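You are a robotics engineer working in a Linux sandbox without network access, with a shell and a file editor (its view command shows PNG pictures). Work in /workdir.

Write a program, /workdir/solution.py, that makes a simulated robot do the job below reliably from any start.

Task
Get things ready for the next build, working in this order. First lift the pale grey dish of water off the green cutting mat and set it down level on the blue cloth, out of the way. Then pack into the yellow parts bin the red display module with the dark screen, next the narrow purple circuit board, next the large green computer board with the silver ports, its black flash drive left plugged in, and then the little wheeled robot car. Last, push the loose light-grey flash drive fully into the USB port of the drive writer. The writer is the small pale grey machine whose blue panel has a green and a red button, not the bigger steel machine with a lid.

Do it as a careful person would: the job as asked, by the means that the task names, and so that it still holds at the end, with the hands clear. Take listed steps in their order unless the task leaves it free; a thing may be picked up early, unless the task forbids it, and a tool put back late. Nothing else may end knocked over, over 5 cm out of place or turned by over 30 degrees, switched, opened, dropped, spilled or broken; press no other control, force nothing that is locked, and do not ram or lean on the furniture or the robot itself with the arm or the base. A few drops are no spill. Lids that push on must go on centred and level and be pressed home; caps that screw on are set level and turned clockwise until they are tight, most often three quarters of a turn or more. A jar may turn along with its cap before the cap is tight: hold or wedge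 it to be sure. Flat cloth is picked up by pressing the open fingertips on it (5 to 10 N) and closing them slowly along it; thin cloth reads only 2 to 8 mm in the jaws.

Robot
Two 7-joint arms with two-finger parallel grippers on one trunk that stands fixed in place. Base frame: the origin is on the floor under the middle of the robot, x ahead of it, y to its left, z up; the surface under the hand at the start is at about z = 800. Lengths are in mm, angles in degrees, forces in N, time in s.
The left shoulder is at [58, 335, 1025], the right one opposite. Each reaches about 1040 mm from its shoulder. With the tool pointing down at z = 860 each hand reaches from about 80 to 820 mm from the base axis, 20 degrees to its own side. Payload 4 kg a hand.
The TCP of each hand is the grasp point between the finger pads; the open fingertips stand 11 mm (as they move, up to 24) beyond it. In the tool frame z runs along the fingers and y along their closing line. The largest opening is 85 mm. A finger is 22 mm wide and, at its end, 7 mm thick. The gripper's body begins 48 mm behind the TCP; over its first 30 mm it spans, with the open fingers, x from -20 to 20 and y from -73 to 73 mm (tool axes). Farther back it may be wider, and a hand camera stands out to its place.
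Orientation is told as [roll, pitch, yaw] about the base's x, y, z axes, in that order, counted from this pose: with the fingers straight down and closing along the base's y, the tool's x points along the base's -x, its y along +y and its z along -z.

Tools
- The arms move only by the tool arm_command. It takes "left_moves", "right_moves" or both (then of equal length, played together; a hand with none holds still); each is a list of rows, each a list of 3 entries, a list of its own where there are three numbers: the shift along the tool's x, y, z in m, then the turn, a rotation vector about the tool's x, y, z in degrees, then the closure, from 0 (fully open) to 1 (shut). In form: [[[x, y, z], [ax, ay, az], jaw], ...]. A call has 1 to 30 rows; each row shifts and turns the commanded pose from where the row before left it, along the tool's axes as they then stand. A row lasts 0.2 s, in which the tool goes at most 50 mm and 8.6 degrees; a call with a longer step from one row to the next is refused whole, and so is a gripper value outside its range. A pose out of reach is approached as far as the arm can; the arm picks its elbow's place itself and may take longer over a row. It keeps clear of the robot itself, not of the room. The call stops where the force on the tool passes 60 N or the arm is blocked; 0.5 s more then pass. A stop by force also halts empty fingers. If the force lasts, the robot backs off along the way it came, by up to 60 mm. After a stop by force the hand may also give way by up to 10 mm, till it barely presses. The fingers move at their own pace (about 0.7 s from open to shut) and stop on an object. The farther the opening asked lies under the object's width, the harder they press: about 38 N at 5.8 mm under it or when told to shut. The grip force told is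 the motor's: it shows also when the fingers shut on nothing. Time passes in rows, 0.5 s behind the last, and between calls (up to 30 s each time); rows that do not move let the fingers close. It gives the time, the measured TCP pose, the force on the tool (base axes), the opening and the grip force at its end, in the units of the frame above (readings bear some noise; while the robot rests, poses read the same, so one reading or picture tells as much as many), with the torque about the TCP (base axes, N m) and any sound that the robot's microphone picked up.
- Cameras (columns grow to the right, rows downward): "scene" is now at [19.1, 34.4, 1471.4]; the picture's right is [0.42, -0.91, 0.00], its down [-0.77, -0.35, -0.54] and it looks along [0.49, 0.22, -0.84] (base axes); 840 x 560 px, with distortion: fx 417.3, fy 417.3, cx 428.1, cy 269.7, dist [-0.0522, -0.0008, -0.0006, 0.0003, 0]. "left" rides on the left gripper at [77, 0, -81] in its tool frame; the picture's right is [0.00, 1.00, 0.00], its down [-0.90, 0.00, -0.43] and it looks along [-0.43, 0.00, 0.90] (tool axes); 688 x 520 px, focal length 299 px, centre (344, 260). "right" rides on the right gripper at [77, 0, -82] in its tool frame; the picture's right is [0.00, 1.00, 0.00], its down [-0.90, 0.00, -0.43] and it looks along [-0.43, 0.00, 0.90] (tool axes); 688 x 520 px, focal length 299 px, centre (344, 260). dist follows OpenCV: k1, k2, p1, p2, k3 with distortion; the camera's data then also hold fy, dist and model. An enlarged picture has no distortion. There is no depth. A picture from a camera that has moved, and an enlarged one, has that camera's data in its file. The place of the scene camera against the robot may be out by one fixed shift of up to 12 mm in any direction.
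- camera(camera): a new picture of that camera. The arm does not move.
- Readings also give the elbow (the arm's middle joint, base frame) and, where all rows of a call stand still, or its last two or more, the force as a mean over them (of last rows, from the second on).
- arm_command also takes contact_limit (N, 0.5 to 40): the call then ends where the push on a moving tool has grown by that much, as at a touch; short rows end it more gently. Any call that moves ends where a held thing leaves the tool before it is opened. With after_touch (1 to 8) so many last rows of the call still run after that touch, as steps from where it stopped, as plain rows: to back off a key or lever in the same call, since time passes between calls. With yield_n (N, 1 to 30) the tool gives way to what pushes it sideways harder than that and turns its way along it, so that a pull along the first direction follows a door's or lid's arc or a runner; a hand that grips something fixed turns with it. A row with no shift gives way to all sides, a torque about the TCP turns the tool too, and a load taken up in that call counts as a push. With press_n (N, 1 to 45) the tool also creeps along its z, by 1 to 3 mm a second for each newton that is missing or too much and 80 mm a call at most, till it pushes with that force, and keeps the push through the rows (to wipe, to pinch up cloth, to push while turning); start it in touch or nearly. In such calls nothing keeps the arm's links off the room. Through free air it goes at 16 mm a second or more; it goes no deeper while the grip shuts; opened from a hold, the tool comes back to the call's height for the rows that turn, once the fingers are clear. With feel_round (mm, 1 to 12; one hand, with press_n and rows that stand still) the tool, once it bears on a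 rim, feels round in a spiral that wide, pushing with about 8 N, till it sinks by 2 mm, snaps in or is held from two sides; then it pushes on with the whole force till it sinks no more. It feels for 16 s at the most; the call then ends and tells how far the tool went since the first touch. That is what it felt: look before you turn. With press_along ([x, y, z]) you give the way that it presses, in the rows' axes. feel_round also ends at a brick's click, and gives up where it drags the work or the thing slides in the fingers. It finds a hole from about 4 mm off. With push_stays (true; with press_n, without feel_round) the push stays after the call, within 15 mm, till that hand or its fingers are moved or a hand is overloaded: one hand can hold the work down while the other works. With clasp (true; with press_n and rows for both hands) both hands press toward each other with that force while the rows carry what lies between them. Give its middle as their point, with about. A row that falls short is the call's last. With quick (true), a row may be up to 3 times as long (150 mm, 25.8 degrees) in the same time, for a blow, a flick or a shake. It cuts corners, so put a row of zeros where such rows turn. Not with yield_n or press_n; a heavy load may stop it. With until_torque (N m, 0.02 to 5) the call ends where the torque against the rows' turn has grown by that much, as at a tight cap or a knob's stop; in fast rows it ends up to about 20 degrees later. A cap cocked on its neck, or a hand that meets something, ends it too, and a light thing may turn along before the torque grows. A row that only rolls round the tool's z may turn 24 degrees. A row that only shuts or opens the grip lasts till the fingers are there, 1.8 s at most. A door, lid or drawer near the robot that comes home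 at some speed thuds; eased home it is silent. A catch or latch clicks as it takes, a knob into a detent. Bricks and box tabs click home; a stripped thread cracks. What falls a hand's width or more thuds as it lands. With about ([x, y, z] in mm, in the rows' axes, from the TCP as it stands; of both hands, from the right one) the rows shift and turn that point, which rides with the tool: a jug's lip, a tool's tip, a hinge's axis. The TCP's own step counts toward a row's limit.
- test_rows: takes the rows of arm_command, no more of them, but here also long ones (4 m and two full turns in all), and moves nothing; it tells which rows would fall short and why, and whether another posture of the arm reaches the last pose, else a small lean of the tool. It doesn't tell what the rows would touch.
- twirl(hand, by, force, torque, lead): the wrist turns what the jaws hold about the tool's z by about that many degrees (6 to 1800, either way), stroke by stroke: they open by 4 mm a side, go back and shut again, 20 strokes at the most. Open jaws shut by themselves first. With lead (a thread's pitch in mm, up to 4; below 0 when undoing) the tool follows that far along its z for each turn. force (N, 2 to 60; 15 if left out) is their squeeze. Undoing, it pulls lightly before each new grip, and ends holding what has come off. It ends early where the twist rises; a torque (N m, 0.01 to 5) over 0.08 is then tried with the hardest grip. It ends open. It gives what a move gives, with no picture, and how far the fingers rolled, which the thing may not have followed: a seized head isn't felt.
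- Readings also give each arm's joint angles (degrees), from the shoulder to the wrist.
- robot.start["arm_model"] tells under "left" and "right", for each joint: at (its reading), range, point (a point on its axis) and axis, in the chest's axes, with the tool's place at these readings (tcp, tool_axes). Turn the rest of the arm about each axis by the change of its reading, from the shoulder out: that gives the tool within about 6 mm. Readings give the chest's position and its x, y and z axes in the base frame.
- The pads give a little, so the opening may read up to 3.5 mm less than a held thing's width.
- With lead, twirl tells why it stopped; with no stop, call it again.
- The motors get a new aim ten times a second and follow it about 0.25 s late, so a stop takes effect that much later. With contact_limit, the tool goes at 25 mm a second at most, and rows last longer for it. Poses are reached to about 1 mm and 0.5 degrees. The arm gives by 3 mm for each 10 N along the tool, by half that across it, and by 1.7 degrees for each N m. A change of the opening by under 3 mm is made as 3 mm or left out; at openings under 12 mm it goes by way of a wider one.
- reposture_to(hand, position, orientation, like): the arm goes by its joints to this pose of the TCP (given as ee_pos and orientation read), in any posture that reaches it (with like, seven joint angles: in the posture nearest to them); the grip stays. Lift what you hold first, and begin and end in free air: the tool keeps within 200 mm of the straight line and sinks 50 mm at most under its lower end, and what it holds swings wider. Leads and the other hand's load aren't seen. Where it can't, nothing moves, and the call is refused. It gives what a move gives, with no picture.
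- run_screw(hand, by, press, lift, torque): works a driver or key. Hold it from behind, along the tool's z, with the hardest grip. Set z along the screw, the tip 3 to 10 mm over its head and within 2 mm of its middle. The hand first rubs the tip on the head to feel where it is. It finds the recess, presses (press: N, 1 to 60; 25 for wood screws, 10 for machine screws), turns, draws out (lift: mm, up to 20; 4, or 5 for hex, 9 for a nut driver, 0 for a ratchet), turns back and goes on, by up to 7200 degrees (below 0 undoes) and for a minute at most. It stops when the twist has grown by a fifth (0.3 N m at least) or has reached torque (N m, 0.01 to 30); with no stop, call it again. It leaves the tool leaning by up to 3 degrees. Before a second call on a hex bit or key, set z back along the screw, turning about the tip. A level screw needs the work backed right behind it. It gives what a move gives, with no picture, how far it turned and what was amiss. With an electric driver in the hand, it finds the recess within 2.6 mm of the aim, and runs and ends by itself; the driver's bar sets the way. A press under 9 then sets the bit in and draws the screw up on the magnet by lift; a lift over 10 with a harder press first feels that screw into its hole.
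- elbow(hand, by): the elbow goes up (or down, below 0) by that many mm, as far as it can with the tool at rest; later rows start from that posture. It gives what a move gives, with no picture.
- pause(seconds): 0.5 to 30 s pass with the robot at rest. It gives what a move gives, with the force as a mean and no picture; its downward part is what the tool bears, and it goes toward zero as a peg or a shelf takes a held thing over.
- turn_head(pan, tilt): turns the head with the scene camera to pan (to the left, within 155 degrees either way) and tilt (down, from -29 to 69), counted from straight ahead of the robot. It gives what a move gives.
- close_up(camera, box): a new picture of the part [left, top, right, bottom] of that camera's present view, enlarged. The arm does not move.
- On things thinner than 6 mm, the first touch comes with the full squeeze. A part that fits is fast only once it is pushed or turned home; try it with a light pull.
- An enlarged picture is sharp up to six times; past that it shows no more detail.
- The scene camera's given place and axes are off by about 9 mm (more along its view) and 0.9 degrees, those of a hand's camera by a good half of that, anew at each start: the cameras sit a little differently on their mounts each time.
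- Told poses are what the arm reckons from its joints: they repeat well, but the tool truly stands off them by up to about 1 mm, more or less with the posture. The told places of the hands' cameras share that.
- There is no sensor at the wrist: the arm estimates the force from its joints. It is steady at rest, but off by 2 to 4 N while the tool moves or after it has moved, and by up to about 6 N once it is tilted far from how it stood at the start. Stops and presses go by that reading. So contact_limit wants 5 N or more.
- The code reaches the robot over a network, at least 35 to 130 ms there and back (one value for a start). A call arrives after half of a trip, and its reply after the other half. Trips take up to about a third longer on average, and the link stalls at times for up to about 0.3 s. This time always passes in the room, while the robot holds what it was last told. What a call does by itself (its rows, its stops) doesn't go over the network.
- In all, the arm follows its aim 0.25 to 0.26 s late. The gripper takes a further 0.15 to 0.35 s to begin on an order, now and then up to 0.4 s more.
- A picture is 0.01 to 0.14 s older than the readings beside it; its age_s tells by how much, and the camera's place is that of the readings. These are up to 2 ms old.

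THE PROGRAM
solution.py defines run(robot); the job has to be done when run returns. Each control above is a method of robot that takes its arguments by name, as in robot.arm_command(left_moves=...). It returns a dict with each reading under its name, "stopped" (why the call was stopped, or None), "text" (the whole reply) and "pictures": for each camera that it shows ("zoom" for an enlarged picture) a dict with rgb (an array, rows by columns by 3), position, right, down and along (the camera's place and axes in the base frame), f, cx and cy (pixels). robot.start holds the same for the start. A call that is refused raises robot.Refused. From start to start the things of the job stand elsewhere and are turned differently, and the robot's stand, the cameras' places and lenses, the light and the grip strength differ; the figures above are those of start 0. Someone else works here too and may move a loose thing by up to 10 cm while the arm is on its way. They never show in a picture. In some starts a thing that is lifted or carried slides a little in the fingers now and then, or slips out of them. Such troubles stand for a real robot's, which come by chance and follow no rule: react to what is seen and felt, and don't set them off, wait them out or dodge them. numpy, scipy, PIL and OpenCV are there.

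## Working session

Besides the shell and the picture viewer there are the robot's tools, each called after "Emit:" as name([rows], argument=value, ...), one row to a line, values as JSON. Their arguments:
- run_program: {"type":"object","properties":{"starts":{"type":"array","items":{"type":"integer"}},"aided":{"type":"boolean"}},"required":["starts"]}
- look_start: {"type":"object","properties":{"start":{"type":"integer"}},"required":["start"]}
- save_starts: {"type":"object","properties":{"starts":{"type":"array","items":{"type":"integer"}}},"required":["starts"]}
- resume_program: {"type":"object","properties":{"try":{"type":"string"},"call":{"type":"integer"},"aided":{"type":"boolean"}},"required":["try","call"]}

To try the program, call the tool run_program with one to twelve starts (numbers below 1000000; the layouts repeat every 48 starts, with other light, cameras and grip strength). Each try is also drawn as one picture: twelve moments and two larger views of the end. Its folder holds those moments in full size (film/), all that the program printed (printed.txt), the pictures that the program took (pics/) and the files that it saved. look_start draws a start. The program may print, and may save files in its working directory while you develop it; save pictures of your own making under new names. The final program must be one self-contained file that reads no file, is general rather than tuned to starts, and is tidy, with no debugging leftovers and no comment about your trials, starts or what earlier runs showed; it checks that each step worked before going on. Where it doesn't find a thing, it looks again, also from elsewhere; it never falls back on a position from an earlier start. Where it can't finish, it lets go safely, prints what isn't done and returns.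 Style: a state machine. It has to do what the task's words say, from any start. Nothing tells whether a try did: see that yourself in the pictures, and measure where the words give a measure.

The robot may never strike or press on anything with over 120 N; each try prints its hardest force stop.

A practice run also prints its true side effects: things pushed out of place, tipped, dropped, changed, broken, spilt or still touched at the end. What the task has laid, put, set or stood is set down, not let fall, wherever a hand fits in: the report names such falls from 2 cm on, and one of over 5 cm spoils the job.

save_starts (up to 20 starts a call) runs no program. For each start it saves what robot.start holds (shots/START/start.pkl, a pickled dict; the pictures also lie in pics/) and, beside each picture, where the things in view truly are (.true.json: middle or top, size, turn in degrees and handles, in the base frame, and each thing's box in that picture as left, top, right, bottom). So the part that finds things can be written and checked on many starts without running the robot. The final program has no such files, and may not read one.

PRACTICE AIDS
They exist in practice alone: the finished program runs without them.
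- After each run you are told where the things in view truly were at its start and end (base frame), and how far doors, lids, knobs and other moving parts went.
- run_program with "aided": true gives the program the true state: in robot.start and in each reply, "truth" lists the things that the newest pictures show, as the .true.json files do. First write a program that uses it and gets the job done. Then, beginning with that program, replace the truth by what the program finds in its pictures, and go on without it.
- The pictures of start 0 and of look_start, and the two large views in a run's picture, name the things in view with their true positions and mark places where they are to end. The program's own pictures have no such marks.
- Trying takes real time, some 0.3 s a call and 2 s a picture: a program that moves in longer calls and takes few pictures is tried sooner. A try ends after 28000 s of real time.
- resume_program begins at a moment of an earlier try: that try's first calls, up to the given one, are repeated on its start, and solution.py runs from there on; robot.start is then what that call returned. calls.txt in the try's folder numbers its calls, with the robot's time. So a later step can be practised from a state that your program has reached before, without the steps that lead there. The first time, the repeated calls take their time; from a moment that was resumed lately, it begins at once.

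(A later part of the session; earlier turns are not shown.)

```bash
cd /workdir; wc -l src/*.py; cat build.sh
```

```text
   225 src/a_base.py
   197 src/b_arm.py
   223 src/c_space.py
   258 src/d_sight.py
    87 src/e_shapes.py
   188 src/f_things.py
   185 src/g_hand.py
   792 src/h_job.py
    22 src/kin0.py
    24 src/x1.py
    31 src/x2.py
    26 src/x3.py
    23 src/x4.py
    51 src/x5.py
    42 src/x6.py
    92 src/x7.py
    40 src/x8.py
    43 src/x9.py
    52 src/xlib.py
    46 src/z_dev.py
  2647 total
#!/bin/bash
# ./build.sh dev [extra] | final
cd /workdir; F="src/a_base.py src/b_arm.py src/c_space.py src/d_sight.py src/e_shapes.py src/f_things.py src/g_hand.py src/h_job.py"
if [ "$1" = final ]; then cat $F | grep -v "#dev$" > solution.py; else cat $F src/z_dev.py $2 > solution.py; fi
python -m py_compile solution.py && wc -l solution.py
```

```bash
cd /workdir; cat src/c_space.py
```

```text
# ---------------------------------------------------------------- free space

class Block:
    """A box given by its bounds in a frame; `rounding` widens it like a cylinder about its z."""

    def __init__(self, frame, xs, ys, zs, rounding=0.0):
        bounds = np.sort([xs, ys, zs], axis=1)
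        self.pose = frame @ pose(bounds.mean(axis=1))
        self.half = np.diff(bounds, axis=1)[:, 0] / 2
        self.rounding = rounding

    def gaps(self, points):
        """Signed distances of points from the block."""
        out = np.abs(apply(inverse(self.pose), points)) - self.half
        level = np.linalg.norm(np.maximum(out[..., :2], 0), axis=-1) + np.minimum(out[..., :2].max(axis=-1), 0)
        level, tall = level - self.rounding, out[..., 2]
        return np.hypot(np.maximum(level, 0), np.maximum(tall, 0)) + np.minimum(np.maximum(level, tall), 0)

    def crossed(self, origin, points):
        """Which of the straight lines from the origin to the points pass through the block."""
        start = apply(inverse(self.pose), origin)
        way = apply(inverse(self.pose), points) - start
        half = self.half + [self.rounding + 1, self.rounding + 1, 1]
        bounds = np.sort([(side * half - start) / np.where(way == 0, 1e-9, way) for side in (-1, 1)], axis=0)
        return np.maximum(bounds[0].max(axis=1), 0) < np.minimum(bounds[1].min(axis=1), 1)

    def outline(self, spacing):
        """Points along the block's edges."""
        if self.rounding:
            around = np.linspace(0, 2 * np.pi, 16, endpoint=False)
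            heights = np.linspace(-self.half[2], self.half[2], int(self.half[2] / spacing) + 2)
            return apply(self.pose, [(self.rounding * np.cos(a), self.rounding * np.sin(a), z)
                                     for a in around for z in heights])
        points = []
        for axis in range(3):
            ticks = [(-h, h) for h in self.half]
            ticks[axis] = np.linspace(-self.half[axis], self.half[axis], int(2 * self.half[axis] / spacing) + 2)
            points.extend(itertools.product(*ticks))
        return apply(self.pose, np.unique(points, axis=0))


def fingertip(width):
    """How far the fingertips stand beyond the TCP at an opening."""
    return float(np.interp(width, [0, 17, 34, 59, 72, 85], [24, 23.8, 22.7, 18.8, 15.5, 11]))


def hand_blocks(width, frame=np.eye(4)):
    """The gripper with its cameras, at an opening; the two pads come first."""
    tip, inner = fingertip(width), width / 2
    blocks = [Block(frame, (-11, 11), (s * inner, s * (inner + 7)), (tip - 38, tip)) for s in (1, -1)]
    for s in (1, -1):
        low, high = np.array([s * (inner + 24), tip - 55]), np.array([s * (56 + 0.05 * width), -64 - 0.32 * width])
        link = frame @ pose((0, *low), turn((np.degrees(np.arctan2(low[0] - high[0], high[1] - low[1])), 0, 0)))
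        blocks += [Block(frame, (-9, 9), (s * (inner + 7), s * (inner + 13)), (tip - 46, tip - 6)),
                   Block(frame, (-19, 19), (s * inner, s * (inner + 22)), (tip - 75, tip - 44)),
                   Block(link, (-14, 14), (-6, 6), (-6, np.linalg.norm(high - low) + 6))]
    camera = frame @ pose((77, 0, -84), turn((0, -25.5, 0)))
    return blocks + [Block(frame, (-20, 20), (-42, 42), (-105, -50)),
                     Block(frame, (-53, -30), (-15, 15), (-122, -83)),
                     Block(camera, (-13, 13), (-14, 14), (-29, -4)),
                     Block(frame, (37, 70), (-6, 6), (-128, -103)),
                     Block(frame, (30, 78), (-48, 48), (-168, -136)),
                     Block(frame, (0, 0), (0, 0), (-250, -100), rounding=38)]


def outline(blocks, spacing):
    return np.vstack([block.outline(spacing) for block in blocks])


def gap(blocks, points):
    return min((block.gaps(points).min() for block in blocks), default=np.inf)


class Pilot:
    """Takes one arm from pose to pose by routes that were checked against the room."""

    TRUNK = [Block(np.eye(4), (-300, 90), (-210, 210), (0, 1150)), Block(np.eye(4), (-300, 90), (-150, 150), (0, 1650))]
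    DETOURS = [(0, 0), (0, 50), (60, 30), (60, 100), (0, 130), (130, 0), (130, 60), (130, 160), (220, 0), (220, 100), (220, 180)]

    def __init__(self, arm, room):
        self.arm, self.room = arm, room
        self.dead_ends = []
        self.carry()

    def carry(self, points=np.zeros((0, 3)), hazards=(), spillable=False):
        """Note the load: points on it in the tool's frame, and the zones that it had better not pass over."""
        self.load, self.hazards, self.spillable = points, hazards, spillable

    def body(self, width=None):
        """Points on the hand with its load, or on the bare hand at another opening."""
        if width:
            return outline(hand_blocks(width), 25)
        return np.vstack([self.body(self.arm.width + 1), self.load])

    def clearance(self, joints, body, blocks, narrow=6):
        """The least gap to these blocks; near the trunk, where the arm keeps its links clear by itself, it is only narrow."""
        tool, points, _ = self.arm.chain.forward(joints)
        links = np.vstack([np.linspace(points[3], points[5], 8), np.linspace(points[5], points[6], 4)[1:-1]])
        return min(gap(blocks + self.TRUNK, apply(tool, body)), gap(blocks, links) - LINK_RADIUS,
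                   max(gap(self.TRUNK, links) - LINK_RADIUS, narrow))

    def rehearse(self, joints, poses):
        """The joints at each of these poses in turn, as far as the arm can follow them."""
        chain = self.arm.chain
        least = min(-3.0, chain.leeway(joints) - 1)
        for target in poses:
            joints = chain.track(joints, target, 3)
            tool = chain.forward(joints)[0]
            if distance(tool, target) > 4 or angle(tool, target) > 2 or chain.leeway(joints) < least:
                return
            yield joints

    def stage(self, axes):
        """A pose with these axes in the open, in front of the arm's shoulder."""
        wrist = np.array([330.0, self.arm.sign * 300, 1100 - 260 * min(axes[2, 2], 0)])
        return pose(wrist + self.arm.chain.hand_length * axes[:, 2], axes)

    def detours(self, start, goal):
        """Pairs of poses over the start and the goal, ever higher and nearer to the shoulder; with water, the low ones first."""
        yield start, goal
        top = max(start[2, 3], goal[2, 3])
        for back, rise in sorted(self.DETOURS, key=lambda detour: detour[1] * self.spillable):
            yield [shifted(p, (top + rise - p[2, 3]) * UP + back * np.clip(p[0, 3] / 300 - 1, 0, 1)
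                           * unit((self.arm.chain.shoulder - p[:3, 3]) * [1, 1, 0])) for p in (start, goal)]

    def routes(self, start, goal, postures):
        """Lists of waypoints, the plainest first; the middle part is straight in space or in the joints, and
        water goes round the clutter rather than over it."""
        if self.spillable and distance(start, goal) > 60:
            for share in (0.6, 1.0):
                yield [start, shifted(start, share * (goal[:3, 3] - start[:3, 3]) * [1, 0, 0]), goal]
        for over in self.detours(start, goal):
            yield [start, *over, goal]
            if angle(start, goal) > 30:
                ends = [[q, *self.rehearse(q, blend(p, o, 40, 8))][-1] for q, p, o in zip(postures, (start, goal), over)]
                swing = [self.arm.chain.forward(q)[0] for q in np.linspace(*ends, 8)[1:-1]]
                yield [start, over[0], *swing, over[1], goal]
        for rise in (40, 120):
            yield [start, shifted(start, rise * UP), self.stage(start[:3, :3]), self.stage(goal[:3, :3]),
                   shifted(goal, rise * UP), goal]

    def risk(self, poses):
        """How bad a slip on this way would be, in coarse steps: by the load's height and its way over hazards."""
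        if not len(self.load):
            return 0
        path = np.array([apply(p, self.load.mean(axis=0)) for p in poses])
        return round((path[:, 2].max() - path[-1, 2] - 3 * min(gap(self.hazards, path), 0)) / 50)

    def route(self, goal, step, step_deg):
        """Row poses of the plainest roomy way to the goal, or else of the least narrow one; None where there is none."""
        joints, final = self.arm.joints, self.arm.chain.posture(goal)
        if final is None:
            return None
        body, blocks = self.body(), self.room.obstacles(self.arm, self.spillable)
        narrow = 16 if len(self.load) else 6
        roomy = min(18, *(self.clearance(q, body, blocks, narrow) - 2 for q in (joints, final)))
        ways = ([p for a, b in zip(waypoints, waypoints[1:]) if a is not b for p in blend(a, b, step, step_deg)]
                for waypoints in self.routes(self.arm.pose, goal, (joints, final)))
        best, merit = None, -np.inf
        for poses in sorted(ways, key=self.risk) if len(self.load) else ways:
            cost = 2 * self.risk(poses)
            if merit >= roomy - cost:
                break
            rooms = list(itertools.takewhile(lambda room: room > max(min(4, roomy - 3), merit + cost),
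                                             (self.clearance(q, body, blocks, narrow) for q in self.rehearse(joints, poses))))
            if len(rooms) == len(poses):
                best, merit = poses, min(*rooms, roomy) - cost
        return best

    def travel(self, goal, step=40, step_deg=8):
        """Follow a clear route to the goal; tells whether there was one."""
        way = self.route(goal, step, step_deg)
        stopped = way and self.arm.follow(way)
        if stopped:
            raise Trouble(f"the {self.arm.side} arm was stopped on its way: {stopped}")
        return way is not None

    def unwind(self):
        """Go into the open and there, by the joints, into the arm's plainest posture."""
        arm = self.arm
        if not any(self.travel(self.stage(turn((0, 0, yaw)) @ arm.pose[:3, :3])) for yaw in (0, 45, -45, 90, -90)):
            raise Trouble(f"the {arm.side} arm finds no way into the open")
        if not arm.reposture(self.stage(tool_axes(180))):
            raise Trouble(f"the {arm.side} arm cannot change its posture")

    def go(self, goal, step=40, step_deg=8):
        arm, unwound = self.arm, self.spillable
        for _ in range(4):
            if self.travel(goal, step, step_deg):
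                if distance(arm.pose, goal) < 4 and angle(arm.pose, goal) < 2:
                    return
            elif not unwound:
                self.unwind()
                unwound = True
            else:
                break
        self.dead_ends.append(goal)
        raise Trouble(f"the {arm.side} arm finds no clear way")

    def comfort(self, target, margin=12, width=None, alone=False):
        """How far from its limits the arm stands at a pose, from 0 (it cannot) to 1; alone, the other arm is ignored."""
        chain = self.arm.chain
        joints = chain.posture(target)
        if (joints is None or any(distance(target, end) < 15 and angle(target, end) < 8 for end in self.dead_ends)
                or self.clearance(joints, self.body(width), self.room.obstacles(None if alone else self.arm)) < margin):
            return 0.0
        return min(chain.slack(target) / 50, chain.leeway(joints) / 15, 1.0)

    @property
    def wound_up(self):
        plain = self.arm.chain.posture(self.arm.pose)
        return plain is not None and np.abs(self.arm.joints - plain).max() > 70

    def park(self):
        """Wait beside the head camera's view, in a plain posture."""
        arm = self.arm
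        place = pose((270, arm.sign * 540, 1090), tool_axes(180))
        if distance(arm.pose, place) > 5 or angle(arm.pose, place) > 3:
            self.go(place)
        if self.wound_up:
            arm.reposture(place)
```

```bash
cd /workdir; sed -n 1,400p src/h_job.py
```

```text
# ---------------------------------------------------------------- finding things on the bench

class Scout:
    """Keeps the things' poses up to date, with the head camera and, where that fails, the hands' cameras."""

    # Roll, pitch and height above the bench at which a fallen thing is tried.
    LIES = [(0, 0, 3), (0, 0, 22), (25, 0, 2), (-25, 0, 2), (0, 20, 2), (0, -20, 2), (0, 0, 42),
            (55, 0, 2), (-55, 0, 2), (0, 45, 2), (0, -45, 2)]

    def __init__(self, link, things, hands):
        self.things, self.hands = things, hands
        self.head = Camera(link, "scene")
        self.decoys = []
        self.covers = {}
        self.bench_before = self.floor_before = self.floor = None

    def overview(self, points):
        view = self.head.close_up(points)
        for hand in self.hands:
            view.screens += hand.arm.bulk() + (hand.held.blocks(hand.load_pose) if hand.held else [])
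        return view

    def from_above(self, points, judge):
        """Let a free hand look down on these points; tells what `judge` makes of that view."""
        for hand in sorted(self.hands, key=lambda hand: -hand.arm.sign * points[:, 1].mean()):
            view = not hand.held and hand.look_from_above(points, 330)
            if view:
                verdict = judge(hand, view)
                hand.pilot.park()
                return verdict
        return False

    def search(self, thing, look, centre, half=150):
        """Search a patch of the bench, then look closely at the best matches."""
        view = look(patch(centre, half + 0.7 * thing.shape.radius))
        view.screens += self.decoys
        frame, fits = upright(centre[0], centre[1], BENCH + (4 if thing.grips else 0), 0), []
        for shape, rest in thing.looks:
            found = shape.find(view, frame, half, rest=rest, play=SLIDING)
            if found.rating > 0.5:
                closer = look(thing.surroundings(found.pose, 25))
                found = shape.find(closer, levelled(found.pose @ inverse(rest)), 20, rest=rest, play=SLIDING)
            fits.append(found)
        return thing.accept(most_likely(fits))

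    def search_by_hand(self, thing, centre):
        return self.from_above(patch(centre, 150), lambda hand, _: self.search(thing, hand.look, centre))

    def discover(self, thing, view, centre, half):
        """Search a hand's view for a thing that may lie any way up, on top of something, or aslant."""
        fits = []
        for roll, pitch, height in self.LIES:
            for shape, rest in thing.looks:
                lie = pose(axes=turn((roll, pitch, 0))) @ rest
                frame = upright(centre[0], centre[1], BENCH + height - apply(lie, thing.points)[:, 2].min(), 0)
                fits.append(shape.find(view, frame, half, rest=lie, play=LYING))
            if most_likely(fits).rating > 1.35:
                break
        return thing.accept(most_likely(fits), 1.1)

    def inspect(self, thing, centre, half):
        return self.from_above(patch(centre, half + thing.shape.radius), lambda _, view: self.discover(thing, view, centre, half))

    def locate(self, thing, hint=None):
        """Look round the hint or the last known place, then farther and farther from it."""
        hint = (thing.pose[:3, 3] if hint is None else hint)[:2]
        grid = sorted(itertools.product((330, 590, 850), (-390, -130, 130, 390)), key=lambda c: np.linalg.norm(c - hint))
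        for centres in ([hint], grid[:4], grid[4:]):
            if any(self.search(thing, self.overview, centre) for centre in centres):
                return True
            if any(self.search_by_hand(thing, centre) for centre in centres[:4]):
                return True
        return False

    def require(self, thing, hint=None):
        if not self.locate(thing, hint):
            raise Trouble(f"the {thing.name} is not to be seen", weight=4)

    def trace(self, thing):
        """Look for a lost thing where the bench has changed, and round its last known place."""
        hint = thing.pose[:2, 3]
        changes = sorted(self.changes(), key=lambda change: np.linalg.norm(change[0] - hint))[:5]
        log('   changes', [(c.round().tolist(), round(h)) for c, h in changes], 'hint', hint.round()) #dev
        return (any(self.search(thing, self.overview, *change) for change in changes)
                or self.search(thing, self.overview, hint)
                or any(self.inspect(thing, *change) for change in changes))

    def peer_behind(self, thing):
        """Look for a lost thing where the bin and the writer hide the bench from the head camera."""
        hint, eye, spots = thing.pose[:3, 3], self.head.whole.told[:3, 3], []
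        for screen in (self.things.bin, self.things.writer):
            (_, x), (_, y), _ = screen.solids[0]
            ring = apply(screen.pose, Face((-x - 40, x + 40), (-y - 40, y + 40), 5, None).border(100)[0])
            spots += list(ring[np.any([block.crossed(eye, ring) for block in screen.blocks(screen.pose)], axis=0)])
        spots.sort(key=lambda spot: np.linalg.norm(spot - hint))
        return any(self.inspect(thing, spot, 60) for spot in spots if np.linalg.norm((spot - hint)[:2]) < 250)

    def refit(self, thing, view, half=25, turns=12, play=STANDING, least=1.0):
        """Find the thing again near its known pose; tells whether it is there."""
        return thing.accept(thing.shape.find(view, thing.stance, half, turns, thing.rest, play), least)

    def pinpoint(self, thing, view):
        """Find the thing in a hand's view; it may lie on something, and so be nearer to the head than it seemed."""
        stance = thing.stance
        sight = self.head.whole.told[:3, 3] - stance[:3, 3]
        fits = []
        for height in (0, 12, 25, 40, 55):
            frame = shifted(stance, height * sight / sight[2])
            fits += [thing.shape.find(view, frame, 25, 12, rest, LYING if thing.lifted else STANDING) for rest in thing.rests[:2]]
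            if most_likely(fits).rating > 1.2:
                break
        return thing.accept(most_likely(fits)) or thing.lifted and self.discover(thing, view, stance[:3, 3], 25)

    # ------------------------------------------------------------ noticing changes

    def colours_round(self, frame, half=340, pitch=4.0):
        """The head camera's view and colours of a grid on the bench, and which of its cells show."""
        ticks = np.arange(-half, half + 1, pitch)
        grid = apply(frame, np.stack(np.meshgrid(ticks, ticks, 0, indexing="ij"), axis=-1))[:, :, 0]
        view = self.overview(grid.reshape(-1, 3))
        colours = sample(cv2.GaussianBlur(view.rgb, (0, 0), 0.3 * pitch), view.project(grid)).astype(float)
        return view, colours, view.shows(grid.reshape(-1, 3)).reshape(len(ticks), -1)

    def remember(self):
        """Note how the bench and the bin's floor look before an errand."""
        frame = upright(*apply(self.things.mat.pose, (-20, -60, 6)), 0)
        self.bench_before, self.floor_before = (frame, *self.colours_round(frame, 430, 2.5)[1:]), self.floor

    def changes(self):
        """Middles and half sizes of the patches of the bench that look other than remembered."""
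        frame, before, shown_before = self.bench_before
        _, after, shown = self.colours_round(frame, 430, 2.5)
        changed = changed_cells(before, after) * (shown & shown_before)
        _pk.dump((before.astype(np.uint8), after.astype(np.uint8), shown & shown_before, frame), open('ch%03d.pkl' % _N[0], 'wb')) #dev
        count, labels = cv2.connectedComponents(cv2.dilate(changed, np.ones((11, 11), np.uint8)))
        for cells in (np.argwhere(changed * (labels == k)) * 2.5 - 430 for k in range(1, count)):
            if len(cells) > 15:
                yield frame[:2, 3] + (cells.min(axis=0) + cells.max(axis=0)) / 2, np.clip(np.ptp(cells, axis=0).max() / 2, 30, 150)

    def gauge_bin(self, hand, view):
        """Measure the bin from above, either end first, and note how its floor looks."""
        box = self.things.bin
        if box.accept(most_likely(BIN.find(view, box.stance @ upright(0, 0, 0, yaw), 25, 12, play=(99, 99, 1, 0.1, 0.1, 99))
                                  for yaw in (0, 180))):
            self.floor = view.flatten(shifted(box.pose, 12 * UP), (66, 108), 0.4)[0]

    def bin_has_gained(self):
        """Whether something new lies in the bin since the errand began."""
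        if self.floor is None or self.floor_before is None:
            return False
        log('   bin gain', changed_cells(self.floor_before, self.floor).sum()) #dev
        return changed_cells(self.floor_before, self.floor).sum() > 90

    def mark_goal(self, goal):
        """Find a goal, and note where its colour is seen so that a later move of it shows."""
        self.require(goal)
        self.floor = None
        if goal is self.things.bin:
            self.from_above(goal.surroundings(goal.pose, 30), self.gauge_bin)
        goal.pose = levelled(goal.pose)
        if goal is not self.things.writer:
            view, colours, shown = self.colours_round(goal.pose)
            colour = np.median(sample(view.rgb, view.project(apply(goal.pose, goal.shape.spots)))[:, 0], axis=0)
            covered = ~shown | (colour_gaps(colours, colour)[0] < 0.22)
            self.covers[goal.name] = goal.pose, colour, cv2.dilate(covered.astype(np.uint8), np.ones((3, 3), np.uint8)) > 0

    def check_goal(self, goal):
        """The cloth's or the bin's colour must not be seen where it was not before."""
        frame, colour, covered = self.covers[goal.name]
        _, colours, shown = self.colours_round(frame)
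        tint, light = colour_gaps(colours, colour)
        fresh = shown & ~covered & (tint < 0.13) & (np.abs(light) < 0.8)
        log('   fresh', fresh.sum(), cv2.erode(fresh.astype(np.uint8), np.ones((2, 2), np.uint8)).sum(), 'shown', shown.sum(), 'covered', covered.sum()) #dev
        if cv2.erode(fresh.astype(np.uint8), np.ones((2, 2), np.uint8)).sum() > 15:
            raise Trouble(f"the {goal.name} is no longer where it was")

    def free_places(self, thing):
        """Bare places on the bench in front of the mat, with room for the thing and the fingers."""
        radius = thing.shape.radius + 25
        others = [other for other in vars(self.things).values() if other not in (thing, self.things.mat)]
        view = self.overview(patch(apply(self.things.mat.pose, (-200, 0, 0)), 280))
        for x, y in itertools.product((-170 - radius, -120, -280), (0, 70, -70, 140, -140)):
            frame = upright(*apply(self.things.mat.pose, (x, y, 0))[:2], BENCH, 0)
            flat = tones(cv2.medianBlur(view.flatten(frame, radius, 0.4)[0], 5))
            bare = np.percentile(np.linalg.norm(flat - np.median(flat, axis=(0, 1)), axis=2), 99) < 16
            if bare and all(gap(other.blocks(other.pose), frame[:3, 3] + 10 * UP) > radius for other in others):
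                yield frame


# ---------------------------------------------------------------- choosing hand, grip and place

NOWHERE = -100.0


class Planner:
    """Rates grips and places by the room they leave and the reach they spare."""

    def __init__(self, things, room, hands, errands):
        self.things, self.room, self.hands, self.errands = things, room, hands, errands
        self.berths = {}

    def other(self, hand):
        return self.hands[hand is self.hands[0]]

    def neighbours(self, thing, place):
        return [other for other in self.errands if other is not thing
                and distance(other.pose, place) < thing.shape.radius + other.shape.radius + 20]

    @property
    def walls(self):
        return bin_walls(self.things.bin.pose) + self.things.writer.blocks(self.things.writer.pose)

    def finger_room(self, thing, place, hold):
        blocks = hand_blocks(hold.opening, place @ hold.pose)
        room = min((gap(blocks[:8], other.tops) for other in self.neighbours(thing, place)), default=np.inf)
        return min(room, gap(self.walls, outline(blocks, 15)))

    @staticmethod
    def ground_room(thing, place, hold):
        """How far the fingertips stay above the thing's lowest point."""
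        return outline(hand_blocks(hold.width, place @ hold.pose)[:2], 40)[:, 2].min() - apply(place, thing.points)[:, 2].min()

    def ease(self, hand, place, hold, height):
        """Up to 2, how easily the arm stands at a pose and above it; None where it cannot."""
        target = place @ hold.pose
        comfort = hand.arm.chain.slack(target) / 50
        if comfort > 0.15:
            comfort = min(comfort, hand.pilot.comfort(shifted(target, height * UP), 4, hold.release, alone=True))
        return 2 - 6 * (1 - comfort) ** 2 if comfort > 0.15 else None

    def stowings(self, thing, hold):
        """Poses of the thing in the bin's frame, each with the room that it and the hand have there."""
        key = (thing.name, hold.pose.tobytes())
        if key not in self.berths:
            walls = bin_walls(np.eye(4))
            points = np.vstack([thing.points, outline(hand_blocks(hold.opening, hold.pose), 10)])
            self.berths[key] = []
            for (along, roll), yaw in itertools.product(thing.berths, (0, 180)):
                place = pose((0, along, 0), turn((roll, 0, 0)) @ turn((0, 0, yaw)))
                place[2, 3] = FLOOR - apply(place, points)[:, 2].min()
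                shifts = np.arange(-36, 37, 2.0)
                rooms = np.min([wall.gaps(apply(place, points) + shifts[:, None, None] * [1, 0, 0]) for wall in walls], axis=0)
                best = np.argmax(np.minimum(rooms, 15).min(axis=1) + 0.1 * np.minimum(rooms, 15).mean(axis=1))
                self.berths[key].append((shifted(place, (shifts[best], 0, 0)), rooms[best].min()))
        return self.berths[key]

    def seats(self, port, hold):
        """The drive fully in the port, either way round."""
        for yaw in (90, -90) if hold.firm else ():
            place = port @ upright(0, 0, 0, yaw) @ pose((0, 0, 11), turn((0, 90, 0))) @ inverse(DRIVE_AXIS)
            yield Spot(place, gap(self.room.obstacles(), outline(hand_blocks(hold.release, place @ hold.pose), 10)), 30)

    def spots(self, thing, hold):
        goal = thing.goal
        if goal is self.things.cloth:
            return [Spot(upright(goal.pose[0, 3] + ahead, goal.pose[1, 3], BENCH + 3.5, heading(thing.pose) + yaw),
                         5 - abs(yaw) / 150 - ahead / 25, Hand.HOVER) for ahead in (0, 15) for yaw in range(-135, 181, 45)]
        if goal is self.things.bin:
            return [Spot(goal.pose @ place, room, RIM + 14) for place, room in self.stowings(thing, hold)]
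        return self.seats(goal.pose @ PORT_ON_WRITER, hold)

    def best_spot(self, hand, hold, spots, joints=None):
        """The best of these spots for a hand with this grip that comes from these joints, after its merit; or None."""
        options = []
        for spot in spots:
            if spot.room > 1 and (ease := self.ease(hand, spot.pose, hold, spot.height)) is not None:
                final = hand.arm.chain.posture(shifted(spot.pose @ hold.pose, spot.height * UP))
                swing = 0 if joints is None else np.linalg.norm(final - joints) / 180
                options.append((min(spot.room, 5) + ease - swing ** 3, spot))
        return max(options, key=lambda option: option[0], default=None)

    def meeting(self, giver, given, taken):
        """A pose of the drive between the arms at which both hands reach their grips, or None."""
        taker = self.other(giver)
        fingers = np.array([given.pose[:3, 2], taken.pose[:3, 2], given.pose[:3, 0]])
        hazards = self.room.hazards(self.things.drive)
        for height, dip, y, x in itertools.product((980, 1050), (45, 20, 70, 0), (0, 60), (500, 580)):
            ahead = turn((0, dip, 0))[:, 0]
            ways = [ahead - [0, hand.arm.sign, 0] for hand in (giver, taker)] + [ahead]
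            axes = Rotation.align_vectors(ways, fingers, [1, 1, 0.01])[0].as_matrix()
            place = pose((x, self.things.mat.pose[1, 3] + y, height), axes)
            if gap(hazards, place[:3, 3]) > 40 and all(hand.pilot.comfort(place @ hold.pose, 20, hold.opening, alone=True) > 0.5
                                                       for hand, hold in ((giver, given), (taker, taken))):
                return place
        return None

    @staticmethod
    def room_between(given, taken):
        """How near two hands come that hold the drive in these grips."""
        return min(gap(hand_blocks(given.width, given.pose), outline(hand_blocks(width, taken.pose), 6))
                   for width in (taken.width, taken.opening))

    def onward_grip(self, giver, given, relays=1):
        """The grip in which the other hand best takes over the drive, after its merit; None where there is none."""
        taker, drive, options = self.other(giver), self.things.drive, []
        for taken in TAIL_GRIPS + PLUG_END_GRIPS * relays:
            if self.room_between(given, taken) > 1.5:
                if taken.firm:
                    found = self.best_spot(taker, taken, self.spots(drive, taken))
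                else:
                    found = self.onward_grip(taker, taken, 0)
                if found:
                    options.append((found[0] - 1.5 - 0.05 * len(options), taken))
        options.sort(key=lambda option: -option[0])
        return next((option for option in options if self.meeting(giver, given, option[1]) is not None), None)

    def outlook(self, hand, thing, place, hold):
        """The merit of the best way to the goal with the thing taken from this place in this grip."""
        joints = hand.arm.chain.posture(shifted(place @ hold.pose, Hand.HOVER * UP))
        found = self.best_spot(hand, hold, self.spots(thing, hold), joints)
        if found is None and thing is self.things.drive:
            found = self.onward_grip(hand, hold)
        return found[0] if found else NOWHERE

    def picks(self, thing, place):
        """The hands and grips that can lift the thing from a pose, the best first; those that lead nowhere come last."""
        options = []
        for hand, hold in itertools.product(self.hands, [hold for hold in thing.grips if points_down(place @ hold.pose)]):
            room, ground = self.finger_room(thing, place, hold), self.ground_room(thing, place, hold)
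            if room > -1 and ground > -3 and (ease := self.ease(hand, place, hold, Hand.HOVER)) is not None:
                merit = 2 * min(room, 4) + ease - 4 * (ground < 1.2) + self.outlook(hand, thing, place, hold)
                options.append((merit, hand, hold))
        return sorted(options, key=lambda option: -option[0])

    def pulls(self, thing):
        """Shifts along the bench after which the thing could be picked; the short ones, toward the open, first."""
        place, walls, hazards = levelled(thing.stance) @ thing.rest, self.walls, self.room.hazards(thing)
        points, middle, open_bench = apply(place, thing.points), place[:3, 3], apply(self.things.mat.pose, (-200, 0, 0))
        shifts = [length * turn((0, 0, way))[:, 0] for length in (30, 55, 80, 110) for way in range(0, 360, 30)]
        for shift in sorted(shifts, key=lambda shift: np.linalg.norm(shift) + 0.3 * np.linalg.norm(middle + shift - open_bench)):
            if (gap(walls, points + np.linspace(0, shift, 6)[:, None]) > min(gap(walls, points), 3) - 1
                    and gap(hazards, middle + shift) > min(gap(hazards, middle), 0) - 20
                    and self.picks(thing, shifted(place, shift))):
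                yield shift

    def touch(self, thing, shift):
        """A hand and its pose with the shut fingertips on top of the thing, from where it can draw it by the shift."""
        walls, tops = self.walls, thing.tops
        top = max((apply(thing.settled, (thing.press_at + x, y, 4)) for x in (0, -4, 4) for y in (0, -5, 5)),
                  key=lambda point: min(gap(walls, point), 16))
        top[2] = tops[np.linalg.norm((tops - top)[:, :2], axis=1) < 12, 2].max(initial=top[2])
        body, tips = outline(hand_blocks(0), 15), outline(hand_blocks(0)[:2], 40)
        for lean, toward, roll in itertools.product((12, 25, 40, 52), range(0, 360, 30), (180, 0, 90, 270)):
            axes = tool_axes(toward + roll, lean, toward)
            heights = tips @ axes[2]
            tool = pose(top - axes @ tips[heights < heights.min() + 0.5].mean(axis=0), axes)
            if gap(walls, apply(tool, body) + np.linspace(0, shift, 4)[:, None]) > (1.5 if lean < 40 else -2):
                for hand in sorted(self.hands, key=lambda hand: -hand.arm.sign * top[1]):
                    if all(hand.pilot.comfort(shifted(tool, way + Hand.HOVER * UP), 2, 1, alone=True) > 0.3 for way in (0, shift)):
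                        return hand, tool
        return None


# ---------------------------------------------------------------- the job

class Job:
    """The state machine: each state does one step, checks it, and names the next state."""

    MOST_TROUBLES, MOST_STEPS = 10, 70

    def __init__(self, robot):
        self.link = Link(robot)
        self.things = things = make_things()
        self.room = Room(things)
        self.hands = [Hand(self.link, side, self.room) for side in ("left", "right")]
        self.errands = [things.dish, things.display, things.purple, things.green, things.car, things.drive]
        self.scout = Scout(self.link, things, self.hands)
        self.planner = Planner(things, self.room, self.hands, self.errands)
        self.hand = self.hold = None
        self.surveyed, self.fallen_in = False, 0
        self.begin_errand()

    def begin_errand(self):
        self.troubles = self.troubles_at_grasp = self.steps = 0
        self.prepared = self.snapped = False
        self.forget()

    def forget(self):
        """Give the places that were found wanting another chance."""
        self.mirages, self.fumbles, self.scout.decoys = [], [], []
        for hand in self.hands:
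            hand.pilot.dead_ends = []

    @property
    def thing(self):
        return self.errands[0]

    def run(self):
        state = self.survey
        while state:
            self.steps += 1
            if self.troubles > self.MOST_TROUBLES or self.steps > self.MOST_STEPS:
                state = self.give_up
            try:
                state = state()
            except (Trouble, ValueError, cv2.error) as trouble:
                print(f"{state.__name__}: {trouble}")
                self.troubles += getattr(trouble, "weight", 1)
```

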